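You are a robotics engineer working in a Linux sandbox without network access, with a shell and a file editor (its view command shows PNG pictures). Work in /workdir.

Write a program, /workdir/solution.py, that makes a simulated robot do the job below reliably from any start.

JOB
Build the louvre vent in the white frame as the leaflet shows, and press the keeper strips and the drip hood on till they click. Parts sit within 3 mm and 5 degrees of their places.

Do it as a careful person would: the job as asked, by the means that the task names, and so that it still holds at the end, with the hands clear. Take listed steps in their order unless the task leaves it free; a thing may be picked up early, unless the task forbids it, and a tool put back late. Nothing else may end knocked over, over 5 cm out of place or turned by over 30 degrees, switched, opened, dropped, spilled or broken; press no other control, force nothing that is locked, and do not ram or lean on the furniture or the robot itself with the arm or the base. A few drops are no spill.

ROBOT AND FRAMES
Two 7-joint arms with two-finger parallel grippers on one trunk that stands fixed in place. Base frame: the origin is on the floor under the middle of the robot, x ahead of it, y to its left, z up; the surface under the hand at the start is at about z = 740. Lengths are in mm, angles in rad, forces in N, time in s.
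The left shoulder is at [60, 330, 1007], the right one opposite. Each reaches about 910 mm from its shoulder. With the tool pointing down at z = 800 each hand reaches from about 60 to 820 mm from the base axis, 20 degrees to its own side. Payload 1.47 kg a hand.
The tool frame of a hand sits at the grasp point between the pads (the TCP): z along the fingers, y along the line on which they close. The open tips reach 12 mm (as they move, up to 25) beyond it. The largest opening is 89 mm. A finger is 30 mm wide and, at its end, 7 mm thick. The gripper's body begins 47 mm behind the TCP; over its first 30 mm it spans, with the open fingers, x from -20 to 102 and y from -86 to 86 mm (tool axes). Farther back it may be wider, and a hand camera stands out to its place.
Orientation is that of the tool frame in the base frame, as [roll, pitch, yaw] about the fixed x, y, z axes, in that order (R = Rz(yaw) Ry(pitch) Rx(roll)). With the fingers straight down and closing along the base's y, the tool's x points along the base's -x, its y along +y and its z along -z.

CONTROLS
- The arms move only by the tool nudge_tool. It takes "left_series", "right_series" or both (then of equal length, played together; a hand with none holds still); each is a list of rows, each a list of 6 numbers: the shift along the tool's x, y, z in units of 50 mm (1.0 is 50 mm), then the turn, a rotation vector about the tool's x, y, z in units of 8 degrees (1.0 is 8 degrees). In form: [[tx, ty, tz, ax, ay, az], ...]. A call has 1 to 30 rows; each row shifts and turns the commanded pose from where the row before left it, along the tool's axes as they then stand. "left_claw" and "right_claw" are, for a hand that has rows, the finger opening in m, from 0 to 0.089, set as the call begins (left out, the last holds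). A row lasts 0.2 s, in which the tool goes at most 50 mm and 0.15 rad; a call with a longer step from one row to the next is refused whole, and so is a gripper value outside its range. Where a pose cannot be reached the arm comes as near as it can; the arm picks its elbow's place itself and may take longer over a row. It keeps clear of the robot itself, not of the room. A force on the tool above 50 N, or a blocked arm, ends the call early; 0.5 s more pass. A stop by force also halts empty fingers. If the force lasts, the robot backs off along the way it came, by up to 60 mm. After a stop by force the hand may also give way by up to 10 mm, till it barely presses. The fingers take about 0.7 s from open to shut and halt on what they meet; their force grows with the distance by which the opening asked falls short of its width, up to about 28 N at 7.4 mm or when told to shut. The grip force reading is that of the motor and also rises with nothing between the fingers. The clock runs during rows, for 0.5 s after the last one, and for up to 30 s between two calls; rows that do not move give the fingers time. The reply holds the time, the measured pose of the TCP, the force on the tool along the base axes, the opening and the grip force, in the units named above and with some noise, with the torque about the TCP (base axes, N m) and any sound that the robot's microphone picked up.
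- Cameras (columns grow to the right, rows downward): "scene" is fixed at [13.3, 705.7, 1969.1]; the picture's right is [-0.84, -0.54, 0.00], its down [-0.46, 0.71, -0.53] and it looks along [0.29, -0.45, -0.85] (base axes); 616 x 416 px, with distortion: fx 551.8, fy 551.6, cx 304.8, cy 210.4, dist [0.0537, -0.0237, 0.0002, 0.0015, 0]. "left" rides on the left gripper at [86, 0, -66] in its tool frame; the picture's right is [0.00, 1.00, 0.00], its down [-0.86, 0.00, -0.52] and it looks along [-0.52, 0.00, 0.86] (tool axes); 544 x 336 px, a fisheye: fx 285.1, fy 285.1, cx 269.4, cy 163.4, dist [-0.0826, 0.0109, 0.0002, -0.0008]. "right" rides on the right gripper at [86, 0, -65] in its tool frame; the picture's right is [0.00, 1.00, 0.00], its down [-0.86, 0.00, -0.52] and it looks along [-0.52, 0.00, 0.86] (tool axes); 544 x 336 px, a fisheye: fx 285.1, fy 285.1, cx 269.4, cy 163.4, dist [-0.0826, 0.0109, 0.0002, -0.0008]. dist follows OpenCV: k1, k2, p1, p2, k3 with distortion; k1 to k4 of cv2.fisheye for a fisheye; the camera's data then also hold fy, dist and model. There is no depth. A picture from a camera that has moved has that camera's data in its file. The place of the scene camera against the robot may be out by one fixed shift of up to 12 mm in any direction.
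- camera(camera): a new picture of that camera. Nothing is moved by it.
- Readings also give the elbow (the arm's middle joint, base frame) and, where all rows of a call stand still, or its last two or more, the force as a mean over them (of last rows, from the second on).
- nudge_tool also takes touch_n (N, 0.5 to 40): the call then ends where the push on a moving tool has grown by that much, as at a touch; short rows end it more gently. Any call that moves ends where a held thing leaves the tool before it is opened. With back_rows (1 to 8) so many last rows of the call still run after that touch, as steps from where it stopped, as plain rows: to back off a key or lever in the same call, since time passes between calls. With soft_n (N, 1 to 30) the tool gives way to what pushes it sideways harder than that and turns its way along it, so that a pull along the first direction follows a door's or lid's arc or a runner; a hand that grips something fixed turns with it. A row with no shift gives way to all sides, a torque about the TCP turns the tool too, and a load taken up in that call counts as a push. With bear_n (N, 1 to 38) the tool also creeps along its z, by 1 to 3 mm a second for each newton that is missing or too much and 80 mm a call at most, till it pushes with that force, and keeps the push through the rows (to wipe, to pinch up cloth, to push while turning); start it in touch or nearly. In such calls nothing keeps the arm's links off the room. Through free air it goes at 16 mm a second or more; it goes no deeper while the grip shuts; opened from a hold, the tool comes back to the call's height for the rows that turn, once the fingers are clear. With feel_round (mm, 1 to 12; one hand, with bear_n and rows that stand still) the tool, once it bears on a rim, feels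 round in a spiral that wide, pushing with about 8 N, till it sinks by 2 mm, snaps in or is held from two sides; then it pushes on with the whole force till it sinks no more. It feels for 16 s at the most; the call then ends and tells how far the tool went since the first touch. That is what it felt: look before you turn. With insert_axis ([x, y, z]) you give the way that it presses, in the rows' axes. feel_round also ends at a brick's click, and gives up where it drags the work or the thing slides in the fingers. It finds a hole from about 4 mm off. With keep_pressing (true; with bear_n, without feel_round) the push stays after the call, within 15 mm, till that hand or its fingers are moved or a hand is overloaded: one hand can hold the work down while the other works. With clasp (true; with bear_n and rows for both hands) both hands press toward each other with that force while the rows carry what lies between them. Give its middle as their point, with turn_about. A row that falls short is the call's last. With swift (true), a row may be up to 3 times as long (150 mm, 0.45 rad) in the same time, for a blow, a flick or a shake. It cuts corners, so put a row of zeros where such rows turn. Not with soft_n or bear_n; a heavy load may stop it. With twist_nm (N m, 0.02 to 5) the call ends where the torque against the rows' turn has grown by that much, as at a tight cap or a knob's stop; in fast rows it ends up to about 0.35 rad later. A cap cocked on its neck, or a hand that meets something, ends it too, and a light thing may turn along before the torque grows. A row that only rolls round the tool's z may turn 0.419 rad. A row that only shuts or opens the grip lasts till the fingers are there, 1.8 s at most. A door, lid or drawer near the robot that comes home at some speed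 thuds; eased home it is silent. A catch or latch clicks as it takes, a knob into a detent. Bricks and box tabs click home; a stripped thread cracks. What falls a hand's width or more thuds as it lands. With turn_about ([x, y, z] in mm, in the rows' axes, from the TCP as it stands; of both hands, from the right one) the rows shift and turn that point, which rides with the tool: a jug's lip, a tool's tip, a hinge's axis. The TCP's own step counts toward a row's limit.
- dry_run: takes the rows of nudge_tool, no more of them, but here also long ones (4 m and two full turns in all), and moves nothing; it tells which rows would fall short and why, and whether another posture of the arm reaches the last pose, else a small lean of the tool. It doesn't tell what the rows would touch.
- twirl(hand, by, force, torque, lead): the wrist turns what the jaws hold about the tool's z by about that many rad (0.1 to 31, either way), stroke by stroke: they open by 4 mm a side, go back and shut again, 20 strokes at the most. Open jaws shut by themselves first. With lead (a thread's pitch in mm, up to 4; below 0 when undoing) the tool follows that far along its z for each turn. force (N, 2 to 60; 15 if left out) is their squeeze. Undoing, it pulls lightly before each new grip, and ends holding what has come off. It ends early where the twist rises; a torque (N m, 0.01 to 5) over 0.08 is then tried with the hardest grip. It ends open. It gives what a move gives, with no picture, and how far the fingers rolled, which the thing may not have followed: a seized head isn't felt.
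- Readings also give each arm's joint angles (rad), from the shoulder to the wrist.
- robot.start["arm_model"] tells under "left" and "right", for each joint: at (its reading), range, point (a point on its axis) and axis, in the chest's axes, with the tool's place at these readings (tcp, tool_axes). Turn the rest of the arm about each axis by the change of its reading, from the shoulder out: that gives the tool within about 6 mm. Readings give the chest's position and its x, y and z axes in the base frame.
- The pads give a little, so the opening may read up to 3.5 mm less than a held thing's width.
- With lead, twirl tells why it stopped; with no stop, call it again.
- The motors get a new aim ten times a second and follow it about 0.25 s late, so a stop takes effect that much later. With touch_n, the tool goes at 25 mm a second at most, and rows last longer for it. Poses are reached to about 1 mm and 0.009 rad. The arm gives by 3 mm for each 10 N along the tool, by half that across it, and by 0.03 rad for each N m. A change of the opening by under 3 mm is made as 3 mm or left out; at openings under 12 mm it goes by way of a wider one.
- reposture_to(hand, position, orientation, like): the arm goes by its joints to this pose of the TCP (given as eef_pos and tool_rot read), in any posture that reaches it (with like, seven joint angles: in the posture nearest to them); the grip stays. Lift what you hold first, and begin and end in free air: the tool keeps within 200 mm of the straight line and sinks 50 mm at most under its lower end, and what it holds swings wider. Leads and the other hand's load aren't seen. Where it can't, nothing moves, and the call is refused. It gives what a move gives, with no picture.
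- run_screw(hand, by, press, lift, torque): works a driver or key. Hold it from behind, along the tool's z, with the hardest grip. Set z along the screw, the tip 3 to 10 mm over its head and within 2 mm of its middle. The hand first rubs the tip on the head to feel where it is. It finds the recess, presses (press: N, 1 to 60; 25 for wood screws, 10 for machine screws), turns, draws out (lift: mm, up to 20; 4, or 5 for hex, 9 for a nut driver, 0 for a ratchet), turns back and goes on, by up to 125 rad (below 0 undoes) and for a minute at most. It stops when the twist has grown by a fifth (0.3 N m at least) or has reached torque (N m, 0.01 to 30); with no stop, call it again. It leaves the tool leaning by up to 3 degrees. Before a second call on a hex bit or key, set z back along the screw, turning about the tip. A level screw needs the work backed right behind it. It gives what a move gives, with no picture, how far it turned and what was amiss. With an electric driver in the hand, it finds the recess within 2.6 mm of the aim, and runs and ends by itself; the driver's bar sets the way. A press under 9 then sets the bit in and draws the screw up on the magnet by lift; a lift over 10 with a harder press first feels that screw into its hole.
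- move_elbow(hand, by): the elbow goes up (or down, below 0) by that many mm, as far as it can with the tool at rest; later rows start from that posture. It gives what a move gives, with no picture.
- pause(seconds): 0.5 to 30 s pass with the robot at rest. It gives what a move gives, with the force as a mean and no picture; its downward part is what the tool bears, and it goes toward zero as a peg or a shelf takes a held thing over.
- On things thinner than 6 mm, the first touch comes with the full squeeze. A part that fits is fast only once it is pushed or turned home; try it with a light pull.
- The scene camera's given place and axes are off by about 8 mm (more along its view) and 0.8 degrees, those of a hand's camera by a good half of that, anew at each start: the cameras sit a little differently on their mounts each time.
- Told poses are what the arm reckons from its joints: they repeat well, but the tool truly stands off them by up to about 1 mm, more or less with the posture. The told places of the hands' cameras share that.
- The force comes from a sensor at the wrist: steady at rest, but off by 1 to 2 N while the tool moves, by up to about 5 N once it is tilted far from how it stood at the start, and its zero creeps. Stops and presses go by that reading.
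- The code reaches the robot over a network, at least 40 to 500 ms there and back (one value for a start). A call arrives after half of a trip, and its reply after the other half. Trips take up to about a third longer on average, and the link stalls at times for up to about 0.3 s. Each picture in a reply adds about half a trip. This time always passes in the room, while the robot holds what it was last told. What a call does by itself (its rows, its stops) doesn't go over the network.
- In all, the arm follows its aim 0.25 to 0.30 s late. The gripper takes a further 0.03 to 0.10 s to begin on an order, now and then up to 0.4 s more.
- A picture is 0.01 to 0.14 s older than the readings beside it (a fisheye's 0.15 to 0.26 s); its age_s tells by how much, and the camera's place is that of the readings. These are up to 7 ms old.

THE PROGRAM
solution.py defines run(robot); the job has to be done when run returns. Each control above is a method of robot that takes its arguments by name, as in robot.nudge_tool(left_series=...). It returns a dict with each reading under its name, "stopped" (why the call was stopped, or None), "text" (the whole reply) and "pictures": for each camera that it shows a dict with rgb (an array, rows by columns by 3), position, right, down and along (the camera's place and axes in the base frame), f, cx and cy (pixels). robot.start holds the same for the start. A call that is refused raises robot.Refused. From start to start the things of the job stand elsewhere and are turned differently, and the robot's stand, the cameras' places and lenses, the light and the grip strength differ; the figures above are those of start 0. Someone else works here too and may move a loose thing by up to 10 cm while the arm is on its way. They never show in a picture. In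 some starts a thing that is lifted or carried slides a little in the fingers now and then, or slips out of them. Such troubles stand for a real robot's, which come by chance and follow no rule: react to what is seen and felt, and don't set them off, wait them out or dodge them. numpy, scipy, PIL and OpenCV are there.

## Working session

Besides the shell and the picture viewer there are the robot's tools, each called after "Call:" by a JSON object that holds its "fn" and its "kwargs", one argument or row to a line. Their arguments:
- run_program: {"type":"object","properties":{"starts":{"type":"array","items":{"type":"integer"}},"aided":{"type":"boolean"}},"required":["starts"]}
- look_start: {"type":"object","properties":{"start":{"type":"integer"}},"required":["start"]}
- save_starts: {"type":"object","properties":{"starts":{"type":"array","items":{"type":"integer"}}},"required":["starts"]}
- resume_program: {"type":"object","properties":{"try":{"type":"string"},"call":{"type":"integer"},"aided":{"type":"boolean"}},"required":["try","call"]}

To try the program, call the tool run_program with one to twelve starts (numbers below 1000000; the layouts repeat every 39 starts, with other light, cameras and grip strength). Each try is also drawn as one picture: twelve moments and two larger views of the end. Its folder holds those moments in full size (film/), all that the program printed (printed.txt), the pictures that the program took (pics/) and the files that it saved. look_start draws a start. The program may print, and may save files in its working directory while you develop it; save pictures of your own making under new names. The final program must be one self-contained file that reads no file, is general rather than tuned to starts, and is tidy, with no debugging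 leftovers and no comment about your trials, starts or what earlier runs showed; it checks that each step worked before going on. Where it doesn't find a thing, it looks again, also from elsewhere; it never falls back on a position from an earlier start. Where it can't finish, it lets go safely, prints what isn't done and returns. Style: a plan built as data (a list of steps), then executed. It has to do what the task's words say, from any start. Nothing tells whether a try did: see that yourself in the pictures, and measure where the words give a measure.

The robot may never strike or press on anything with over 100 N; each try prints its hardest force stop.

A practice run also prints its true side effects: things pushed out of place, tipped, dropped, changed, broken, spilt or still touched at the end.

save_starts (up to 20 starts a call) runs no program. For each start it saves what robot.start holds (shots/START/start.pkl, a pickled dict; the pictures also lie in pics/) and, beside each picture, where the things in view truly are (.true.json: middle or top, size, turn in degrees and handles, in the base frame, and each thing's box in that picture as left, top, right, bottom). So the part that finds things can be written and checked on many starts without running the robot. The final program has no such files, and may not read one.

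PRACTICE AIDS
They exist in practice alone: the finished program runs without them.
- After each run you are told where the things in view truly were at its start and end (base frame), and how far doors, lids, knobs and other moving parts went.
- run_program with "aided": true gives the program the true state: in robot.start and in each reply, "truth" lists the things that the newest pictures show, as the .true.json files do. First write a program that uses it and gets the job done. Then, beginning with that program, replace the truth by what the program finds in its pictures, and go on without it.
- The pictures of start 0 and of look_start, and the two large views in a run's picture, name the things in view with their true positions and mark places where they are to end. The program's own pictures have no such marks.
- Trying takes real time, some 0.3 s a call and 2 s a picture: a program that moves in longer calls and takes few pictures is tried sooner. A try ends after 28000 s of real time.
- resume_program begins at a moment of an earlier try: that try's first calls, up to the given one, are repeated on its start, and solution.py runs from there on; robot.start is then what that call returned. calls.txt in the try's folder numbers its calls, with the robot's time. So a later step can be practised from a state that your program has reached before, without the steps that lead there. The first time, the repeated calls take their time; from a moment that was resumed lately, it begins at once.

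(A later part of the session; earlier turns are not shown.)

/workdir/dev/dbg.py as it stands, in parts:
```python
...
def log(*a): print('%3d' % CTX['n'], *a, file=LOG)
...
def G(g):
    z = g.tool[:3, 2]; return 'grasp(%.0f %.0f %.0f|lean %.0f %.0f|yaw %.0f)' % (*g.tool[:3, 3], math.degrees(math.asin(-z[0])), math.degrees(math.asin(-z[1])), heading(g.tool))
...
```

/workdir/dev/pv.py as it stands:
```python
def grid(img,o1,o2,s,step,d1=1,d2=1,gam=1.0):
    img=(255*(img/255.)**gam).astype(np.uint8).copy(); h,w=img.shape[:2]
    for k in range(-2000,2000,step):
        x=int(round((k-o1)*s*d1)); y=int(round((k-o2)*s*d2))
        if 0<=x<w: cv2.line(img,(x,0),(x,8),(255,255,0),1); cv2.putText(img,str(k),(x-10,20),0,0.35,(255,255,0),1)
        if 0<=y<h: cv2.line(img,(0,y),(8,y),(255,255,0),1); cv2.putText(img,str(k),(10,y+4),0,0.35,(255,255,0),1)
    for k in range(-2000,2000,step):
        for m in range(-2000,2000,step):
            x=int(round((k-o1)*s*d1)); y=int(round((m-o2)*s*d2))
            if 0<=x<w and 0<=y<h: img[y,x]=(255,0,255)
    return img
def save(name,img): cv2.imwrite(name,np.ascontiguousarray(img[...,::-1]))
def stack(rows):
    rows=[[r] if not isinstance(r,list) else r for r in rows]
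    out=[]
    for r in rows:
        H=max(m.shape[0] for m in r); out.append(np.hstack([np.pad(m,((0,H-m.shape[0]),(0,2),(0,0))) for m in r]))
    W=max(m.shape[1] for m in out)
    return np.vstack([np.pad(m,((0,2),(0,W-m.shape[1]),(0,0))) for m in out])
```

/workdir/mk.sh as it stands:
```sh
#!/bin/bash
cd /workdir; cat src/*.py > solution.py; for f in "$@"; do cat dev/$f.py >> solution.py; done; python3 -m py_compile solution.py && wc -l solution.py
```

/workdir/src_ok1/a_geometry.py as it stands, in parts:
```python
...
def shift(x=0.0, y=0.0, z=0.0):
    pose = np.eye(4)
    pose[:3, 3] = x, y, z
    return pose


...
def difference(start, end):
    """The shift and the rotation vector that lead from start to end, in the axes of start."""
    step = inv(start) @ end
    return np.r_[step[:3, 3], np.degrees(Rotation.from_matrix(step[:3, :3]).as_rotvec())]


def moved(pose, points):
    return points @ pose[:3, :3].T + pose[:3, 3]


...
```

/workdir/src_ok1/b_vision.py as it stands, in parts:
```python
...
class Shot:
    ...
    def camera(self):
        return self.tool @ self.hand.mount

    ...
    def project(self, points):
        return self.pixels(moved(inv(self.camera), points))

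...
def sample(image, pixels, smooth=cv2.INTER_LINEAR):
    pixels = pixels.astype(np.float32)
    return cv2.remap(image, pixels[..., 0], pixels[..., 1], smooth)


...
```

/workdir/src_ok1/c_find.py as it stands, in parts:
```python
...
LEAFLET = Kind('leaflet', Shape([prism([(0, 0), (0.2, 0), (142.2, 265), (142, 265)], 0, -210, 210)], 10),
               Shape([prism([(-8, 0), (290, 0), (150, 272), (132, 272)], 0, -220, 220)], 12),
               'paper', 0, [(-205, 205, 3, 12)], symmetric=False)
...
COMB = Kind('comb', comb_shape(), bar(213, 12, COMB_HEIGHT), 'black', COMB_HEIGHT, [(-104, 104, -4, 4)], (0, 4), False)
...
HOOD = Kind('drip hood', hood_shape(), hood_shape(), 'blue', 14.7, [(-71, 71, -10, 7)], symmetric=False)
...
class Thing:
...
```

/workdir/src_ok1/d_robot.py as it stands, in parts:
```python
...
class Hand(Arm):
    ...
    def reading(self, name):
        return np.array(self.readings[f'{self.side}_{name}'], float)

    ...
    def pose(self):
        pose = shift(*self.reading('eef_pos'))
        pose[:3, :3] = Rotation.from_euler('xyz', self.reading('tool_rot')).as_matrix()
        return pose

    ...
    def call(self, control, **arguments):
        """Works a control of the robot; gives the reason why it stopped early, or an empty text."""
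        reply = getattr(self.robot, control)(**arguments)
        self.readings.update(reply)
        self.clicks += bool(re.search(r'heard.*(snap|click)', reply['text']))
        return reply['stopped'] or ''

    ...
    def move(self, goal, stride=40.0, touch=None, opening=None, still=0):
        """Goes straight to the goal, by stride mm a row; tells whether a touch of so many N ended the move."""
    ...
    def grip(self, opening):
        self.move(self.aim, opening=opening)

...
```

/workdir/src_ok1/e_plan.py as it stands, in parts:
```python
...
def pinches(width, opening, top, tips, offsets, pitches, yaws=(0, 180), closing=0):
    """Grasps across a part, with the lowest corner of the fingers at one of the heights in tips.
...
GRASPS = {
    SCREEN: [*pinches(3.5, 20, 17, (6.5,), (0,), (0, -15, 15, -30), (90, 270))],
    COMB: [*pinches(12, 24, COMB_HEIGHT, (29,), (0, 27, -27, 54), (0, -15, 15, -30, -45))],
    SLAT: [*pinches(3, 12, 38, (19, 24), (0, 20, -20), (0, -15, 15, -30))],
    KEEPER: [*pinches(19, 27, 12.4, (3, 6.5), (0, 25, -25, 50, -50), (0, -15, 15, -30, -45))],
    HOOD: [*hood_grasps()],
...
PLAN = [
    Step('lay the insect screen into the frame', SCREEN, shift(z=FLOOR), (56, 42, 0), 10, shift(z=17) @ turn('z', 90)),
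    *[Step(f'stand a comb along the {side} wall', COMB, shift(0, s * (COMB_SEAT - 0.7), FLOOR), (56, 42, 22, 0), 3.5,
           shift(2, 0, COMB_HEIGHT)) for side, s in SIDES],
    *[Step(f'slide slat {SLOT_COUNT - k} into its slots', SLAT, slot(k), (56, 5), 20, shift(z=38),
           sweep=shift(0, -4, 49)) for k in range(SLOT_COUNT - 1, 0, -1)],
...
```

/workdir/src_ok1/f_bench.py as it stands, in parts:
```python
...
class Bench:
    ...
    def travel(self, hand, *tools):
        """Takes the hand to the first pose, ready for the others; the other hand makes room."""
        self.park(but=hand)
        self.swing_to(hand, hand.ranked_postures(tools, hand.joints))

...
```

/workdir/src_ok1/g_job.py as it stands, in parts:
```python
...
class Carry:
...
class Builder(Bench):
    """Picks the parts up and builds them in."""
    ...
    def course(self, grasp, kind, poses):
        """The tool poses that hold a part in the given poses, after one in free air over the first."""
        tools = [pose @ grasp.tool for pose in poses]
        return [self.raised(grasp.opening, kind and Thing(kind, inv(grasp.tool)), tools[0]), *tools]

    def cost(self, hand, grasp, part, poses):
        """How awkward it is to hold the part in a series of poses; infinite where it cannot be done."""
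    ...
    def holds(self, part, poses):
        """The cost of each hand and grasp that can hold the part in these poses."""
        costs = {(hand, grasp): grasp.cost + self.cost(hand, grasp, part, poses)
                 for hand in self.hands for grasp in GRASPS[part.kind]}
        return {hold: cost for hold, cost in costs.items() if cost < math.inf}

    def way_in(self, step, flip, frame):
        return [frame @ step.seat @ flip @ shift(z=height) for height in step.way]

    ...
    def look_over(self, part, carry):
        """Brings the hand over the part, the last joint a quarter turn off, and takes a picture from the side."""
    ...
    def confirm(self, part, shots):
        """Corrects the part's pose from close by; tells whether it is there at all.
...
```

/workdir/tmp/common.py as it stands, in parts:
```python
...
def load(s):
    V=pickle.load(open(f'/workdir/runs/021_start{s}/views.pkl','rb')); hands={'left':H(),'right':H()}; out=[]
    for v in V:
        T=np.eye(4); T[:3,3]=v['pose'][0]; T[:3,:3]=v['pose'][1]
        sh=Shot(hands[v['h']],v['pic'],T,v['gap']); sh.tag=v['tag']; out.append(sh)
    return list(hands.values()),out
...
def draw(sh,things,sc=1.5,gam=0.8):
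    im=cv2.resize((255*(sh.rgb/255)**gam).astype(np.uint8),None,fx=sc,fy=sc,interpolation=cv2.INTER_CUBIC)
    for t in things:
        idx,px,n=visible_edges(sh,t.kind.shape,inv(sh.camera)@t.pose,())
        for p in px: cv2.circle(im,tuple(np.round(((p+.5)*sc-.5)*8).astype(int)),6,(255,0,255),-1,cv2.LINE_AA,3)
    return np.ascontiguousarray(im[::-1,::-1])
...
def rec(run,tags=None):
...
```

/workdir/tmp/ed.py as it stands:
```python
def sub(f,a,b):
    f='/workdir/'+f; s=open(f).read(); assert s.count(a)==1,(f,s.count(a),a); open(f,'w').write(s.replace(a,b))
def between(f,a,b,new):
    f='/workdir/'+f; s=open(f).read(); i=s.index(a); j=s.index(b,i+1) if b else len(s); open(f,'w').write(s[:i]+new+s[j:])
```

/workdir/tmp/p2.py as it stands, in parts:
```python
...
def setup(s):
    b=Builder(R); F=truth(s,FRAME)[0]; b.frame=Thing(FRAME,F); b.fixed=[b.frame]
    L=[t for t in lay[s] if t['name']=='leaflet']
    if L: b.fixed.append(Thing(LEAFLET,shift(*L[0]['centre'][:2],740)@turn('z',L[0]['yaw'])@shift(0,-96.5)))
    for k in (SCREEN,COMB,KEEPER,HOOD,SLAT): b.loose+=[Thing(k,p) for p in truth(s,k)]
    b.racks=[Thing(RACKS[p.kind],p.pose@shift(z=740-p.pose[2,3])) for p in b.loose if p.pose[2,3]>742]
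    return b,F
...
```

```bash
cd /workdir && cat runs/028_start2/log.txt | grep -v "other posture\|lead_in -> None" | cut -c1-150; ls runs/028_start2/pics | tail -8
```

```text
 26 search frame 8 1.7s 0.70(513.6 -67.1 740.0|0.2) 0.15(508.1 4.6 740.0|5.9)
 64 calibrate (516.1 -66.1 739.8|-0.1) sup 0.86 [ 2.45  1.01 -0.2  -0.29 -0.24  5.27 -4.23  0.36 -0.2   0.2   2.76 -0.44 -4.06 -0.48 -0.04  0.04]
 64 search leaflet 20 6.9s 0.79(746.4 60.3 739.8|-86.5) 0.24(616.7 71.6 739.8|89.8)
 85 search screen 26 3.7s 0.78(458.2 -441.3 739.8|108.4) 0.21(422.5 -423.7 739.8|18.4)
 85 search comb 26 5.1s 0.57(481.2 -227.6 743.8|-0.1) 0.54(360.1 -28.8 739.8|88.0) 0.18(535.6 -223.4 743.8|-7.5)
 85 search keeper strip 26 2.1s 0.83(666.1 260.8 739.8|80.0) 0.71(601.9 219.0 739.8|88.2) 0.13(912.6 670.6 739.8|24.8)
 85 search drip hood 26 3.3s 0.78(746.8 -406.2 739.8|-26.1) 0.41(740.3 -419.5 739.8|153.9)
 85 search slat 26 4.2s 0.83(410.9 204.5 744.8|89.9) 0.80(470.9 204.8 744.8|89.8) 0.77(500.6 205.0 744.8|89.9) 0.75(380.7 204.8 744.8|89.8) 0.73(441.1
 85 == press the drip hood onto the far wall t 147.4
 85  plan (746.8 -406.2 739.8|-26.1) right grasp(0 -16 30|lean 0 -25|yaw -0)  0.2s
 88  confirm True [-0.92  0.44  0.    0.  ] sup 0.98 0.99 123
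 94  picked gap 13.5 grip 18.4
 96     heard: thud F [-1.6 -1.7 -0.2]
 96     STOP stopped (right hand): the held thing left the tool; the commanded pose is now the measured one
 96    TROUBLE in swing_to the right hand was stopped: stopped (right hand): the held thing left the tool; the commanded pose is now the measured one
 97 == press the drip hood onto the far wall t 192.3
107 search drip hood 3 0.5s 0.62(668.5 -219.6 739.8|-88.5) 0.36(656.5 -219.9 739.8|-88.6)
107  plan (668.5 -219.6 739.8|-88.5) right grasp(7 0 27|lean 45 -0|yaw 180)  0.1s
110  confirm True [ 0.59 -0.82  0.    0.  ] sup 0.73 0.73 123
117  picked gap 24.9 grip 18.5
120  measure load [-5.25  3.94 -9.82 -1.57 -2.19  1.43] sup [0.42 0.38 0.46] frame [-0.13 -0.19  0.05 -0.01] sup 0.88 gap 24.9
121     STOP stopped in row 4 (right hand): the held thing left the tool; the commanded pose is now the measured one
121    TROUBLE in lead_in the right hand was stopped: stopped in row 4 (right hand): the held thing left the tool; the commanded pose is now the measu
122 == press the drip hood onto the far wall t 230.0
133 search drip hood 3 0.4s 0.54(729.0 -70.9 739.8|91.1) 0.40(716.9 -70.3 739.8|-88.5)
133    TROUBLE in plan_carry the drip hood cannot be reached
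133 == press the drip hood onto the far wall t 247.1
133    TROUBLE in plan_carry the drip hood cannot be reached
134 end: cpu 35 wall 110
145_right.json
145_right.png
153_right.json
153_right.png
156_right.json
156_right.png
159_right.json
159_right.png
```

```bash
cd /workdir && grep -il hood dev/e*.py; ls runs | tr '\n' ' '; for e in e9 e10 e11; do echo "## $e"; cat dev/$e.py | cut -c1-230; done
```

```text
dev/e10.py
dev/e9.py
002_start1 004_start0 005_start0 006_start0 007_start1 008_start1 009_start1 010_start1 011_start1 012_start1 013_start1 014_start1 015_start1 016_start1 017_start1 018_start1 018_start6 019_start1 019_start6 020_start1 020_start3 020_start5 020_start8 021_start0 021_start15 021_start18 021_start22 021_start26 021_start29 021_start30 021_start32 021_start38 021_start4 021_start7 021_start9 022_start1 023_start8 024_start1 025_start1 026_start1 027_start1 028_start2 ## e9
FR=shift(565.5,135,740)
def press(A,T,z0,n=14):
    for i in range(n):
        rep=A.go(shift(z=-z0-i*1.5)@T,still=2)
        print('   cmd %.1f'%(-z0-i*1.5),'z %.2f'%(A.pose[2,3]-T[2,3]),A.rd('ft_force'),A.rd('torque'),rep['stopped'] or '')
        if A.rd('ft_force')[2]>30: break
def keeper(L,R,x,y,yaw,side):
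    G=shift(z=4+tip(19))@TDOWN
    A=shift(x,y,740)@turn('z',yaw+90)@G
    M=FR@shift(0.3,88.5*side,59.9)@G
    L.over(A,880); L.go(shift(z=20)@A,claw=34,still=2); L.go(A,touch_n=4,step=5,tag='down'); L.claw(0,tag=None)
    L.go(shift(z=25)@A,step=10); L.rest(tag='up')
    L.over(M,880); L.go(shift(z=8)@M,tag='above')
    L.go(shift(z=-12)@M,touch_n=3,step=2,tag='in'); L.rest(tag='rest'); print('  depth',(L.pose-M)[:3,3])
    press(L,M,(M-L.aim)[2,3])
    L.claw(30); L.rise()
def run(robot):
    b=Bot(robot); L=Arm(b,'left'); R=Arm(b,'right')
    keeper(L,R,660,409,6,1)
    L.over(shift(400,400,950)@TDOWN)
    def c(t,o):
        G=shift(o,0,1.5+15*abs(math.sin(math.radians(t))))@turn('y',t)@shift(z=tip(25))@TDOWN
        return G,[best('right',T[:3,3],T[:3,:3]) for T in (P@G,Q@G)]
    P=shift(746,-222,740)@turn('z',14); Q=FR@shift(108.5+7.6,0,59)@turn('z',-90)
    for t in (0,10,20,30,40):
        for o in (0,20,40): print(t,o,[q is not None for q in c(t,o)[1]],end='; ')
    # relay
    G=shift(0,0,1.5+tip(25))@TDOWN
    A=P@G; R.over(A); R.go(shift(z=20)@A,claw=42,still=2); R.snap('hood pre'); R.go(A,touch_n=4,step=5,tag='down'); R.claw(0)
    R.go(shift(z=25)@A,step=10); R.rest(tag='up'); R.snap('hood held')
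    P=shift(560,-130,740)@turn('z',-90)
    A=P@G; R.over(A); R.go(shift(z=10)@A); R.go(shift(z=-3)@A,touch_n=3,step=3,tag='set'); R.claw(42); R.over(shift(400,-330,950)@TDOWN)
    L.over(A); L.go(shift(z=20)@A,claw=42,still=2); L.snap('hood pre'); L.go(A,touch_n=4,step=5,tag='down'); L.claw(0)
    L.go(shift(z=25)@A,step=10); L.rest(tag='up'); L.snap('hood held')
    M=Q@G; L.over(M); L.go(shift(z=8)@M,tag='above'); R.watch((674,135,800),60,25,220); R.snap('above'); L.snap('above')
    L.go(shift(z=-15)@M,touch_n=3,step=2,tag='in'); L.rest(tag='rest'); print('  depth',(L.pose-M)[:3,3]); R.snap('touch')
    press(L,M,(M-L.aim)[2,3],20); R.snap('pressed')
    L.claw(40); L.rise(); R.snap('free')
## e10
def truth(b,h,name):
    rep=b.r.camera(camera=h); t=rep['truth']
    t=t['things'] if isinstance(t,dict) else t
    return [x for x in t if x['name']==name]
def run(robot):
    b=Bot(robot); L=Arm(b,'left'); R=Arm(b,'right')
    R.over(shift(690,-260,900)@TDOWN)
    for pre,roll,pitch,ask in [(7,0,0,22),(7,0,0,22),(12,0,0,22),(12,0,0,22),(18,0,0,22),(18,0,0,22),(1,0,45,22),(1,0,45,22),(1,0,58,22),(1,0,58,22),(1,5,0,19),(1,5,0,19),(1,10,0,17),(1,10,0,17),(1,18,0,14),(1,18,0,14),(1,25,0,12)
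        t=truth(b,'right','drip hood')[0]
        if t['centre'][2]!=747: print('flipped',t); break
        P=shift(*t['centre'][:2],740)@turn('z',t['yaw']); fl=0 if P[0,0]>0 else 180
        a=math.radians(roll); op=31 if roll==0 else 30
        G=shift(0,-12.5-3+op/2*math.cos(a),(op/2+6)*math.sin(a))@turn('x',roll)@turn('z',fl)@shift(0,0,15*math.sin(math.radians(pitch)))@turn('y',-pitch)@shift(0,0,tip(op))@TDOWN
        A=P@G
        if roll>12: A=A@shift(y=0)
        R.over(A,860)
        R.go(shift(z=18)@A,claw=op,still=2); R.go(shift(z=-4)@A,touch_n=2.5,step=3); z=R.pose[2,3]
        if roll:
            R.go(shift(z=z-R.aim[2,3]-((op-ask-3)/2*math.sin(a)))@P@shift(y=-(op-ask-3)/2*math.cos(a)*0)@inv(P)@R.aim,claw=ask+6,still=2)
        R.go(shift(z=-pre)@R.aim,still=2); F=R.rd('ft_force'); z1=R.pose[2,3]; R.claw(ask,tag=None); g=R.rd('finger_gap'),R.rd('grip_force'); z2=R.pose[2,3]
        R.go(shift(z=5+z2-R.aim[2,3])@R.aim,step=5); R.rest(); out=[(float(R.rd('finger_gap')),float(R.rd('grip_force')))]
        if R.rd('grip_force')>5:
            for i in range(2): R.rest(10); out.append((float(R.rd('finger_gap')),float(R.rd('grip_force'))))
            R.snap((pre,roll,pitch))
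        print(pre,roll,pitch,'touch %.1f %.1f %.1f'%(z-A[2,3],z1-z,z2-z),F,g[0],g[1],'->',out)
        R.go(shift(z=-10)@R.aim,touch_n=2.5,step=3); R.claw(31,tag=None)
        R.go(shift(z=30)@A); R.rest()
## e11
def truth(b,h,name):
    rep=b.r.camera(camera=h); t=rep['truth']
    t=t['things'] if isinstance(t,dict) else t
    return [x for x in t if x['name']==name]
def run(robot):
    b=Bot(robot); L=Arm(b,'left'); R=Arm(b,'right')
    R.over(shift(350,-350,1000)@TDOWN)
    L.over(shift(540,300,1100)@TDOWN)
    S=sorted(truth(b,'left','louvre slat'),key=lambda t:-t['centre'][0])
    x0=np.median([t['centre'][0] for t in S]); y0=np.median([t['centre'][1] for t in S])
    FR=shift(x0+44.5,y0-270,740); G=shift(z=38-14+tip(3))@TDOWN
    def near(p): return min(truth(b,'left','louvre slat'),key=lambda t:np.linalg.norm(np.array(t['centre'])-p))
    def inhand(tag):
        L.rest(); c=(L.pose@inv(G)@shift(z=19))[:3,3]; t=near(c); d=L.pose[:3,:3].T@(t['centre']-c)
        if abs(d).max()>1.5 or L.rd('grip_force')<5 or L.rd('finger_gap')<1: print('  ',i,tag,'t',b.last['time_s'],'d',d,t['centre'],t['yaw'],t['tilt'],t['size'],L.rd('finger_gap'))
        return L.rd('finger_gap')>1
    for i in range(12):
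        x=x0+90-30*(i%7)
        A=shift(x,y0,745)@turn('z',90)@G
        L.over(A,880); L.go(shift(z=20)@A,claw=14,still=2)
        t=near(np.array([x,y0,764]))
        if abs(t['centre'][1]-y0)>1.5: print('  ',i,'moved',t['centre'],t['yaw'],t['tilt'])
        if abs(t['centre'][0]-x)>3: print('  ',i,'not there'); continue
        A=shift(x,t['centre'][1],745)@turn('z',90)@G
        L.go(shift(z=20)@A); L.go(A,step=8); L.claw(0,tag=None)
        if not inhand('shut'): continue
        L.go(shift(z=45)@A,step=10)
        if not inhand('up'): continue
        M=FR@shift(0,0,59.9)@turn('y',-35)@turn('z',90)@shift(z=15)@G
        L.over(M,850)
        if not inhand('carried'): continue
        L.go(M)
        if not inhand('down'): continue
        L.over(A,850)
        if not inhand('back'): continue
        L.go(shift(z=25)@A); L.go(A,touch_n=4,step=5); L.claw(14,tag=None)
```

```bash
cd /workdir && for r in runs/01[3-9]_*/; do if grep -q "hood" $r/solution.py 2>/dev/null && grep -q "touch \|depth" $r/printed.txt; then echo "## $r"; grep -v "^ *cmd" $r/printed.txt | tail -22 | cut -c1-170; fi; done 2>/dev/null | tail -90
```

```text
## runs/016_start1/
l up p [659.7 409.  793.9] e [-0.3   0.   -0.06 -0.11 -0.04  0.06] F [ 0.7 -0.1 -0.6] M [ 0.03  0.11 -0.01] g 18.9 28.4  
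l above p [565.6 222.8 837.1] e [-0.2  -0.7   0.24  0.09  0.11 -0.32] F [ 0.6 -0.1 -0.4] M [0.01 0.1  0.  ] g 18.9 28.0  
l in p [565.8 223.4 827.1] e [ 0.   -0.1  10.24  0.09  0.23 -0.21] F [0.7 0.  0.3] M [ 0.    0.1  -0.01] g 18.9 28.1 stopped in row 7 (left hand): the force on the tool c
l rest p [565.8 223.4 827.1] e [ 0.   -0.1  -0.    0.09  0.23 -0.21] F [0.5 0.  0.1] M [ 0.    0.08 -0.01] g 18.9 27.5  
  depth [ 0.   -0.1  -1.76]
      TEXT 166.8 ['heard: snap']
l claw p [567.5 222.5 823.5] e [ 1.7  -1.   15.9   0.32 -0.17 -0.21] F [0.4 0.  0.2] M [0.   0.07 0.  ] g 30.0 0.1  
0 0 [True, False]; 0 20 [True, False]; 0 40 [False, False]; 10 0 [False, False]; 10 20 [False, False]; 10 40 [False, False]; 20 0 [False, False]; 20 20 [False, True]; 20 
r claw p [ 747.2 -222.   772. ] e [ 1.2   0.    5.65  0.08 -0.22  0.19] F [-0.5 -0.5  6.5] M [0.04 0.08 0.  ] g 18.9 27.8  
r up p [ 745.4 -221.7  791. ] e [-0.6   0.3  -0.35 -0.12  0.09  0.19] F [0.4 0.2 0.2] M [-0.04  0.07 -0.01] g 16.8 27.5  
      TEXT 206.5 ['heard: thud', 'stopped (right hand): the held thing left the tool; the commanded pose is now the measured one']
r jump p [ 743.2 -227.5  901.2] e [183.2  -97.5    1.2    0.18   0.2  112.89] F [ 0.2 -0.3  0.5] M [ 0.03  0.03 -0.01] g 0.0 22.9 stopped (right hand): the held thing lef
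r set p [ 743.  -227.6  764.4] e [183.   -97.6    1.05   0.11   0.09 112.89] F [ 0.5 -0.3  0.4] M [ 0.02  0.07 -0.01] g 0.0 22.5  
r claw p [ 742.9 -227.6  764.4] e [182.9  -97.6    1.05   0.11   0.09 112.89] F [0.1 0.2 0.3] M [-0.05  0.02 -0.01] g 41.6 0.1  
l down p [ 560.1 -129.9  766.4] e [ 0.1   0.1   0.05 -0.11 -0.03  0.01] F [ 0.5 -0.2  0.2] M [ 0.03  0.08 -0.01] g 42.0 0.1  
l claw p [ 560.1 -129.8  766.4] e [ 0.1   0.2   0.05 -0.11 -0.03  0.01] F [ 0.5 -0.1  0.2] M [ 0.02  0.08 -0.01] g 0.0 22.4  
l up p [ 560.2 -129.8  791.2] e [ 0.2   0.2  -0.15 -0.11 -0.03  0.01] F [ 0.5 -0.2  0. ] M [ 0.04  0.08 -0.01] g 0.0 23.3  
l above p [681.8 135.1 834. ] e [ 0.2   0.1   0.65 -0.11 -0.09  0.01] F [0.3 0.1 0.8] M [0.   0.06 0.  ] g 0.0 23.3  
l in p [682.5 135.6 819.7] e [ 0.9   0.6   9.35 -0.11 -0.03  0.01] F [ 2.   0.2 -0.6] M [ 0.02  0.04 -0.04] g 0.0 22.9 stopped in row 9 (left hand): the force on the tool
l rest p [682.4 135.2 820.5] e [ 0.8   0.2   0.8  -0.23 -0.26  0.01] F [ 4.1 -0.4 -1. ] M [ 0.03  0.04 -0.02] g 0.0 22.7  
  depth [ 0.8   0.2  -4.85]
l claw p [683.1 134.8 816. ] e [ 1.5  -0.2  21.8   0.    0.38 -0.1 ] F [1.1 0.4 1.8] M [ 0.07  0.1  -0.02] g 41.2 0.0  
## runs/019_start1/
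7 0 0 touch 0.3 -0.2 0.5 [-4.1 -0.1  9.9] 24.4 17.8 -> [(24.4, 16.6), (24.4, 16.8), (19.2, 3.6)]
7 0 0 touch 0.3 -0.1 0.4 [-5.4 -0.7 10.2] 24.8 18.5 -> [(24.4, 17.6), (24.4, 17.0), (24.4, 17.7)]
12 0 0 touch 0.3 -0.2 0.5 [-6.8 -1.5 17.1] 24.8 18.1 -> [(22.4, 0.2)]
12 0 0 touch 0.0 -0.3 0.5 [-3.  -0.8 15.1] 25.2 16.7 -> [(25.2, 16.6), (25.2, 16.5), (25.2, 16.1)]
18 0 0 touch 0.2 -0.1 0.0 [-10.8  -2.1  25.4] 24.8 15.5 -> [(24.8, 14.6), (24.4, 14.5), (24.4, 14.2)]
18 0 0 touch 0.0 -0.7 0.4 [-7.5 -0.3 24. ] 24.8 17.7 -> [(24.4, 17.7), (24.4, 17.6), (24.4, 17.1)]
1 0 45 touch 0.1 0.0 0.2 [ 0.2 -0.4  2.4] 24.8 18.9 -> [(24.8, 18.6), (24.8, 18.5), (24.8, 18.2)]
1 0 45 touch 0.2 -0.1 0.1 [ 0.2 -0.3  2.5] 24.8 17.9 -> [(24.8, 18.2), (24.8, 18.2), (24.8, 17.6)]
1 0 58 touch 21.7 0.3 0.6 [ 0.6 -0.2  4.5] 22.0 0.0 -> [(22.0, 0.2)]
1 0 58 touch 21.4 1.1 1.4 [-0.1 -0.6  4.7] 22.0 0.1 -> [(22.0, 0.1)]
1 5 0 touch 0.2 -0.1 1.2 [ 0.2 -0.6  2.7] 21.2 17.4 -> [(17.9, 8.9), (17.9, 8.5), (17.9, 8.5)]
1 5 0 touch 0.0 0.0 1.6 [ 0.4 -0.4  2.7] 20.8 15.6 -> [(19.2, 0.0)]
1 10 0 touch 0.2 -0.4 -0.4 [-0.6 -0.2  4. ] 20.4 16.9 -> [(16.4, 0.0)]
1 10 0 touch 0.1 -0.5 -0.2 [-0.9 -0.5  4.1] 20.0 16.5 -> [(16.8, 0.1)]
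1 18 0 touch -0.1 -1.3 -1.7 [ 0.9 -1.3  3.4] 17.9 17.5 -> [(17.2, 15.0), (17.2, 15.1), (17.2, 15.4)]
1 18 0 touch -0.1 -1.4 -1.6 [-1.1 -0.7  4.1] 17.9 18.5 -> [(16.8, 16.2), (16.8, 15.3), (16.8, 15.9)]
1 25 0 touch 0.1 -2.7 -2.6 [-0.5 -0.8  3.6] 16.0 18.2 -> [(16.0, 18.4), (16.0, 17.9), (15.6, 18.1)]
1 25 0 touch -0.0 -2.3 -2.2 [ 1.2 -1.2  3.3] 16.0 16.3 -> [(16.0, 16.7), (16.0, 16.3), (15.6, 16.5)]
## runs/019_start6/
1 25 0 touch 0.7 -2.7 -2.9 [0.5 0.6 3.4] 16.3 17.2 -> [(16.3, 16.3), (16.3, 16.8), (16.3, 16.6)]
      TEXT 541.5 ['stops so far: 2, the hardest at 50 N']
      TEXT 542.8 ['stops so far: 2, the hardest at 50 N']
      TEXT 544.6 ['stops so far: 2, the hardest at 50 N']
      TEXT 546.0 ['stops so far: 2, the hardest at 50 N']
      TEXT 548.6 ['stops so far: 2, the hardest at 50 N']
      TEXT 549.7 ['stops so far: 2, the hardest at 50 N']
      TEXT 551.4 ['stops so far: 2, the hardest at 50 N']
      TEXT 554.0 ['stops so far: 2, the hardest at 50 N']
      TEXT 555.4 ['stops so far: 2, the hardest at 50 N']
      TEXT 556.9 ['stops so far: 2, the hardest at 50 N']
      TEXT 558.2 ['stops so far: 2, the hardest at 50 N']
      TEXT 559.5 ['stops so far: 2, the hardest at 50 N']
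      TEXT 561.0 ['stops so far: 2, the hardest at 50 N']
      TEXT 571.8 ['stops so far: 2, the hardest at 50 N']
      TEXT 582.6 ['stops so far: 2, the hardest at 50 N']
      TEXT 584.0 ['stops so far: 2, the hardest at 50 N']
1 25 0 touch 0.9 -2.7 -3.0 [0.  1.2 3.8] 16.3 17.2 -> [(16.3, 16.7), (16.3, 16.6), (16.3, 16.7)]
      TEXT 586.1 ['stops so far: 2, the hardest at 50 N']
      TEXT 587.4 ['stops so far: 2, the hardest at 50 N']
      TEXT 589.2 ['stops so far: 2, the hardest at 50 N']
      TEXT 590.7 ['stops so far: 2, the hardest at 50 N']
```

```bash
cd /workdir && export OMP_NUM_THREADS=1 OPENBLAS_NUM_THREADS=1 && cat > tmp/i3.py <<'E'
exec(open('/workdir/tmp/common.py').read())
S=[s for s in rec(28) if s.n>100]+[s for s in rec(27,('measure',)) if s.n>530][:1]
print([(s.n,s.tag) for s in S])
ims=[draw(s,[Thing(s.load.kind,s.tool@s.load.pose)] if s.load else [],1.25) for s in S if s.tag in('measure','look_over') or s.n>129]
save('/workdir/tmp/a.png',stack([ims[0:2],ims[-2:]]))
E
python3 tmp/i3.py
```

```text
[(101, 'approach'), (104, 'approach'), (107, 'approach'), (110, 'look_over'), (120, 'measure'), (127, 'approach'), (130, 'approach'), (133, 'approach'), (535, 'measure')]
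```

View /workdir/tmp/a.png

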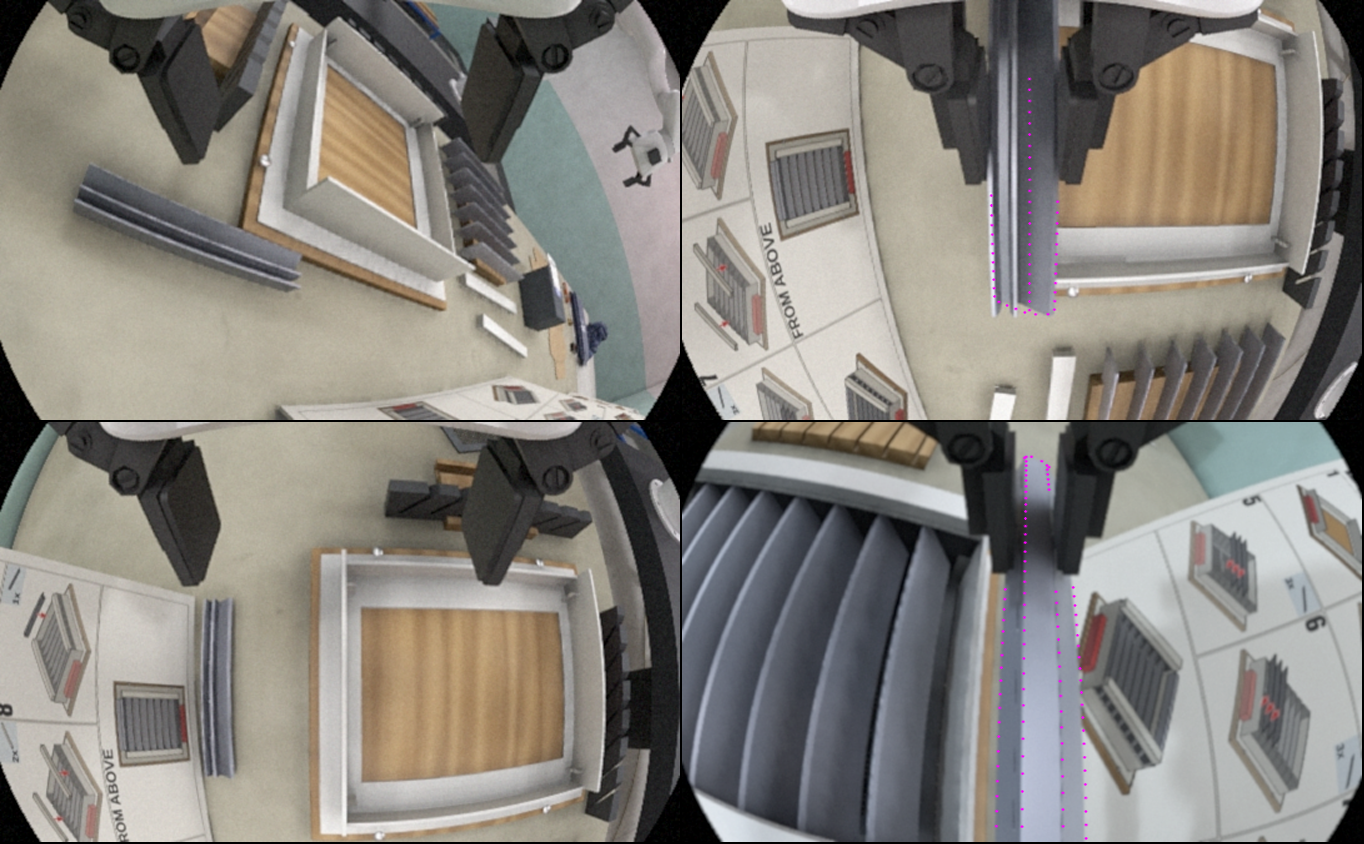

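```bash
cd /workdir && grep -v TEXT runs/020_start8/printed.txt | cut -c1-150 | head -20; cat > dev/hood.py <<'E'
def carry_out(self, step):
    if step.kind is not HOOD: return
    part = [p for p in self.loose if p.kind is HOOD][0]; hand = self.hands[0]
    for pitch, closing in ((-45, 22), (-45, 0), (-25, 22), (-25, 0), (-10, 22), (0, 22)):
        for up in (-2, 0, 0.7, 1.4, 2.1):
            gs = list(pinches(24.8, 31, 3, (0,), (0,), (pitch,), closing=closing))
            g = min(gs, key=lambda g: self.cost(hand, g, part, [part.pose]))
            if self.cost(hand, g, part, [part.pose]) == math.inf: log('unreachable', pitch); break
            if up == -2 or not held: self.confirm(part, self.look_over(part, Carry(hand, g, None, None)))
            above, tool = self.course(g, HOOD, [part.pose])
            if up == -2 or not held: self.travel(hand, above, tool)
            hand.move(shift(z=8) @ tool, opening=31, still=3)
            hand.move(shift(z=-5) @ tool, stride=1, touch=3); z = hand.pose[2, 3]
            hand.move(shift(z=up) @ hand.aim, still=2); z1 = hand.pose[2, 3]; F = hand.reading('ft_force')
            hand.grip(closing); g0 = hand.gap, hand.reading('grip_force'); z2 = hand.pose[2, 3]; base = hand.aim
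            try:
                hand.move(shift(z=8) @ base, stride=4)
                for k in range(3): hand.move(shift(0, 30, 8) @ base); hand.move(shift(0, 0, 8) @ base)
                hand.call('pause', seconds=10)
            except Trouble: pass
            held = hand.gap > 23 and hand.reading('grip_force') > 8
            log('pitch', pitch, 'ask', closing, 'up', up, 'touch %.1f %.1f %.1f' % (z - tool[2, 3], z1 - z, z2 - z), F, g0, '->', hand.gap, hand.reading('grip_force'))
            hand.move(shift(z=1) @ base, stride=3); hand.grip(33); hand.move(shift(z=20) @ base)
            if not held and up > 0: break
Builder.carry_out = carry_out
E
./mk.sh dbg hood
```

```text
   0 back t 40.3 d [-0.23 -0.44  5.46] [562.0, 255.0, 815.0] -90.0 0 [188.0, 3.0, 38.0] 2.6
   3 carried t 117.5 d [-0.49  0.63  3.11] [497.0, -15.0, 825.0] -90.0 35 [188.0, 3.0, 38.0] 2.6
   3 down t 119.9 d [-0.49  0.63  3.11] [497.0, -15.0, 825.0] -90.0 35 [188.0, 3.0, 38.0] 2.6
   3 back t 124.0 d [-0.2   0.33  5.76] [471.0, 255.0, 815.0] -90.0 0 [188.0, 3.0, 38.0] 2.6
   5 up t 167.4 d [-0.4   0.11 40.76] [411.0, 255.0, 764.0] -90.0 0 [188.0, 3.0, 38.0] 0.0
   7 carried t 212.7 d [ 0.02 -0.07  2.16] [497.0, -15.0, 826.0] -90.0 35 [188.0, 3.0, 38.0] 2.6
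   7 down t 215.1 d [ 0.02 -0.07  2.16] [497.0, -15.0, 826.0] -90.0 35 [188.0, 3.0, 38.0] 2.6
   7 back t 219.3 d [-0.    0.19  2.16] [561.0, 255.0, 818.0] -90.0 0 [188.0, 3.0, 38.0] 2.6
   10 carried t 295.9 d [-0.75  0.06  4.18] [498.0, -14.0, 824.0] -90.0 35 [188.0, 3.0, 38.0] 2.6
   10 down t 298.3 d [0.35 0.   4.1 ] [498.0, -15.0, 824.0] -90.0 35 [188.0, 3.0, 38.0] 2.6
   10 back t 302.4 d [-0.   -0.02  3.36] [471.0, 255.0, 817.0] -90.0 0 [188.0, 3.0, 38.0] 2.6
1378 solution.py
```

Call:
{"fn": "run_program", "kwargs": {
  "starts": [1]
}}

```text
start 1: the program ran to its end; ended at 344 s after 186 calls; force stops 0; side effects: none; picture: runs/029_start1/film.png
truly, at the start (base frame, mm): insect screen middle [520.0, -265.0, 748.0], turned 67.0 degrees; black slat comb middle [531.0, -26.0, 767.0], turned -90.0 degrees; black slat comb middle [531.0, -78.0, 767.0], turned -90.0 degrees; louvre slat middle [431.0, 405.0, 764.0], turned -90.0 degrees; louvre slat middle [461.0, 405.0, 764.0], turned -90.0 degrees; louvre slat middle [491.0, 405.0, 764.0], turned -90.0 degrees; louvre slat middle [521.0, 405.0, 764.0], turned -90.0 degrees; louvre slat middle [551.0, 405.0, 764.0], turned -90.0 degrees; louvre slat middle [581.0, 405.0, 764.0], turned -90.0 degrees; louvre slat middle [611.0, 405.0, 764.0], turned -90.0 degrees; white keeper strip middle [660.0, 409.0, 746.0], turned 6.0 degrees; white keeper strip middle [767.0, 430.0, 746.0], turned -23.0 degrees; drip hood middle [746.0, -222.0, 747.0], turned 14.0 degrees; label middle [579.0, 665.0, 815.0], turned -90.0 degrees
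truly, at the end (base frame, mm): insect screen middle [520.0, -265.0, 748.0], turned 67.0 degrees; black slat comb middle [531.0, -26.0, 767.0], turned -90.0 degrees; black slat comb middle [531.0, -78.0, 767.0], turned -90.0 degrees; louvre slat middle [431.0, 405.0, 764.0], turned -90.0 degrees; louvre slat middle [461.0, 405.0, 764.0], turned -90.0 degrees; louvre slat middle [491.0, 405.0, 764.0], turned -90.0 degrees; louvre slat middle [521.0, 405.0, 764.0], turned -90.0 degrees; louvre slat middle [551.0, 405.0, 764.0], turned -90.0 degrees; louvre slat middle [581.0, 405.0, 764.0], turned -90.0 degrees; louvre slat middle [611.0, 405.0, 764.0], turned -90.0 degrees; white keeper strip middle [660.0, 409.0, 746.0], turned 6.0 degrees; white keeper strip middle [767.0, 430.0, 746.0], turned -23.0 degrees; drip hood middle [756.0, -209.0, 747.0], turned 4.0 degrees; label middle [579.0, 665.0, 815.0], turned -90.0 degrees
Stopped: the right hand was stopped: stopped in row 1 (right hand): the held thing left the tool; the commanded pose is now the measured one. Not done: press the drip hood onto the far wall
```

```bash
cd /workdir && tail -n +8 runs/029_start1/log.txt | grep -v "other posture\|lead_in -> None" | cut -c1-150
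```

```text
 84 search drip hood 26 2.9s 0.71(745.8 -222.0 739.8|13.7) 0.38(749.6 -236.6 739.8|-166.2)
 84 search slat 26 4.2s 0.78(490.6 404.8 744.8|90.0) 0.77(460.7 405.0 744.8|90.1) 0.74(430.7 404.9 744.8|90.3) 0.74(520.7 404.9 744.8|90.1) 0.72(550.3
 88  confirm True [0.1  0.12 0.   0.  ] sup 0.86 0.83 123
 98     STOP stopped in row 1 (right hand): the held thing left the tool; the commanded pose is now the measured one
 98 pitch -45 ask 22 up -2 touch 0.4 -0.1 0.2 [-1.1 -0.4  3.4] (24.8, array(18.)) -> 21.2 0.0
106  confirm False [-59.08   3.59   0.    -3.5 ] sup 0.45 0.29 166
120 pitch -45 ask 22 up 0 touch 3.5 0.5 0.6 [0.  0.2 0.8] (22.0, array(0.1)) -> 21.6 0.0
128  confirm False [11.45 -0.92  0.   -1.47] sup 0.32 0.25 116
142 pitch -45 ask 22 up 0.7 touch 5.6 1.1 1.3 [ 0.3 -0.6  0.2] (22.0, array(0.)) -> 22.0 0.1
150  confirm True [54.21  2.53  0.   -1.73] sup 0.51 0.25 160
164 pitch -45 ask 0 up -2 touch 4.0 -0.6 3.7 [0.6 0.1 3. ] (17.9, array(27.9)) -> 10.4 28.1
172  confirm False [ 2.84 -2.52  0.   -0.  ] sup 0.41 0.32 123
183     STOP stopped in row 1 (right hand): the held thing left the tool; the commanded pose is now the measured one
183 pitch -45 ask 0 up 0 touch 5.6 0.1 5.7 [ 0.4 -0.4  1.2] (14.8, array(27.9)) -> 0.0 22.4
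184     STOP stopped in row 1 (right hand): the held thing left the tool; the commanded pose is now the measured one
186 end: cpu 33 wall 126
```

```bash
cd /workdir && export OMP_NUM_THREADS=1 OPENBLAS_NUM_THREADS=1 && cat > tmp/p4.py <<'E'
exec(open('/workdir/tmp/p2.py').read().split("if __name__")[0])
GRASPS[HOOD]=[*pinches(24.8,32,3,(-8,),(0,25,-25,50,-50),(0,-15,15,-30,30,-45,45,-60,60,-70))]
for s in range(39):
    b,F=setup(s); hood=[p for p in b.loose if p.kind is HOOD][0]; nr=sum(p.kind is COMB and p.pose[2,3]>742 for p in b.loose); b.loose=[hood]
    b.fixed+=[Thing(st.kind,F@st.seat) for st in PLAN[:-1]]
    H=b.holds(hood,b.way_in(PLAN[-1],np.eye(4),F)); best=sorted(H,key=H.get)[:1]
    print(s,F[:2,3],'hood',difference(F,hood.pose)[[0,1,5]].round(),'combs in rack',nr,'leaf',[difference(F,t.pose)[[0,1]].round() for t in b.fixed if t.kind is LEAFLET],len(H),[(h.side,G(g),round(float(H[h,g]),1)) for h,g in best])
E
python3 tmp/p4.py
```

```text
0 [466. 135.] hood [ 245. -259. -152.] combs in rack 2 leaf [array([220., 103.])] 94 [('left', '(0,17|0,-0)', 0.0)]
1 [566. 135.] hood [ 180. -357.   14.] combs in rack 2 leaf [] 65 [('left', '(0,17|0,-0)', 0.0)]
2 [516. -65.] hood [ 231. -340.  -26.] combs in rack 1 leaf [] 84 [('right', '(0,17|-0,-0)', 0.0)]
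3 [516. -15.] hood [ 285. -318.    2.] combs in rack 1 leaf [] 86 [('right', '(0,17|0,-0)', 0.1)]
4 [516.  35.] hood [ 129. -229.  -91.] combs in rack 1 leaf [array([ 231., -102.])] 85 [('left', '(0,17|-0,-0)', 0.0)]
5 [516.  85.] hood [ 173. -257.   95.] combs in rack 2 leaf [array([ 240., -112.])] 85 [('left', '(0,17|-0,-0)', 0.0)]
6 [516.  85.] hood [ 198. -364.  141.] combs in rack 1 leaf [array([231., -39.])] 85 [('left', '(0,17|-0,-0)', 0.0)]
7 [616. -15.] hood [ 251. -223.  179.] combs in rack 2 leaf [] 29 [('right', '(4,21|30,-0)', 3.3)]
8 [516. -15.] hood [ 265. -310.   -2.] combs in rack 2 leaf [] 86 [('right', '(0,17|0,-0)', 0.1)]
9 [516. -15.] hood [ 288. -306. -141.] combs in rack 1 leaf [] 86 [('right', '(0,17|0,-0)', 0.1)]
10 [516. -15.] hood [ 153. -267.  -74.] combs in rack 2 leaf [] 86 [('right', '(0,17|0,-0)', 0.1)]
11 [466.  85.] hood [ 211. -361. -152.] combs in rack 1 leaf [array([241.,  14.])] 101 [('left', '(0,17|-0,-0)', 0.0)]
12 [566.  35.] hood [ 180. -236.  -84.] combs in rack 2 leaf [] 62 [('left', '(0,17|-0,-0)', 0.9)]
13 [516. -65.] hood [ 241. -291.  115.] combs in rack 2 leaf [] 84 [('right', '(0,17|-0,-0)', 0.0)]
14 [466. 135.] hood [ 166. -162. -114.] combs in rack 2 leaf [array([236.,  23.])] 94 [('left', '(0,17|0,-0)', 0.0)]
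15 [516.  85.] hood [ 348. -271.  159.] combs in rack 1 leaf [] 85 [('left', '(0,17|-0,-0)', 0.0)]
16 [616.  85.] hood [ 156. -240. -143.] combs in rack 2 leaf [] 29 [('left', '(-3,20|-15,-0)', 2.3)]
17 [566.  35.] hood [ 172. -290.  100.] combs in rack 1 leaf [] 62 [('left', '(0,17|-0,-0)', 0.9)]
18 [566.  35.] hood [ 140. -297.  -86.] combs in rack 0 leaf [] 62 [('left', '(0,17|-0,-0)', 0.9)]
19 [616.  35.] hood [ 236. -326. -157.] combs in rack 2 leaf [] 30 [('left', '(-4,21|-30,0)', 2.9)]
20 [566. -15.] hood [ 273. -317.   18.] combs in rack 2 leaf [] 62 [('right', '(3,20|15,-0)', 1.1)]
21 [466.  35.] hood [ 192. -336.  -70.] combs in rack 2 leaf [array([251.,  38.])] 102 [('left', '(0,17|-0,-0)', 0.0)]
22 [566. 135.] hood [190. -93.  79.] combs in rack 2 leaf [] 65 [('left', '(0,17|0,-0)', 0.0)]
23 [566. -15.] hood [ 198. -317.   29.] combs in rack 1 leaf [] 62 [('right', '(3,20|15,-0)', 1.1)]
24 [466.  35.] hood [ 234. -275.    7.] combs in rack 1 leaf [] 102 [('left', '(0,17|-0,-0)', 0.0)]
25 [516. -15.] hood [ 127. -238. -109.] combs in rack 2 leaf [] 86 [('right', '(0,17|0,-0)', 0.1)]
26 [466. -65.] hood [ 258. -319.  -14.] combs in rack 1 leaf [] 101 [('right', '(0,17|0,-0)', 0.0)]
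27 [566.  35.] hood [ 216. -356.  -13.] combs in rack 2 leaf [] 62 [('left', '(0,17|-0,-0)', 0.9)]
28 [516.  35.] hood [ 193. -275. -126.] combs in rack 1 leaf [] 85 [('left', '(0,17|-0,-0)', 0.0)]
29 [566. -65.] hood [ 138. -162.   60.] combs in rack 0 leaf [] 62 [('right', '(0,17|-0,-0)', 0.3)]
30 [616. -65.] hood [ 131. -319.  109.] combs in rack 1 leaf [] 28 [('right', '(4,21|30,-0)', 2.5)]
31 [516.  85.] hood [ 237. -296. -166.] combs in rack 2 leaf [] 85 [('left', '(0,17|-0,-0)', 0.0)]
32 [666. 135.] hood [ 152. -164.   75.] combs in rack 2 leaf [] 0 []
33 [616. -15.] hood [ 110. -253.  -89.] combs in rack 1 leaf [] 29 [('right', '(4,21|30,-0)', 3.3)]
34 [616. -65.] hood [ 117. -305.   -6.] combs in rack 2 leaf [] 28 [('right', '(4,21|30,-0)', 2.5)]
35 [616. -15.] hood [ 181. -218.   20.] combs in rack 2 leaf [] 29 [('right', '(4,21|30,-0)', 3.3)]
36 [466.  35.] hood [ 219. -321.  151.] combs in rack 2 leaf [] 102 [('left', '(0,17|-0,-0)', 0.0)]
37 [516. -15.] hood [ 176. -223.   59.] combs in rack 2 leaf [] 86 [('right', '(0,17|0,-0)', 0.1)]
38 [666.  35.] hood [  72. -328.   92.] combs in rack 2 leaf [] 0 []
```

```bash
cd /workdir && export OMP_NUM_THREADS=1 OPENBLAS_NUM_THREADS=1 && cat > tmp/i4.py <<'E'
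exec(open('/workdir/tmp/common.py').read())
S=[s for s in rec(24) if s.n in (204,617,630,421)]
F=S[0].fixed[0].pose; ims=[]
for s in S:
    g=np.stack(np.meshgrid(np.arange(-130,70,.33),np.arange(-260,-110,.33),[18.]),-1)[:,:,0]
    im=sample(s.rgb,s.project(moved(F,g)),cv2.INTER_CUBIC).clip(0,255)
    ims.append(grid(im,-130,-260,1/.33,20,gam=.8)); print(s.n,moved(inv(F),s.camera[:3,3]))
save('/workdir/tmp/a.png',stack([ims[:2],ims[2:]]))
E
python3 tmp/i4.py
```

```text
204 [  0.04 -68.08 296.33]
421 [106.87  89.25 183.3 ]
617 [ 19.47  89.52 306.14]
630 [ 88.78 -88.16 205.76]
```

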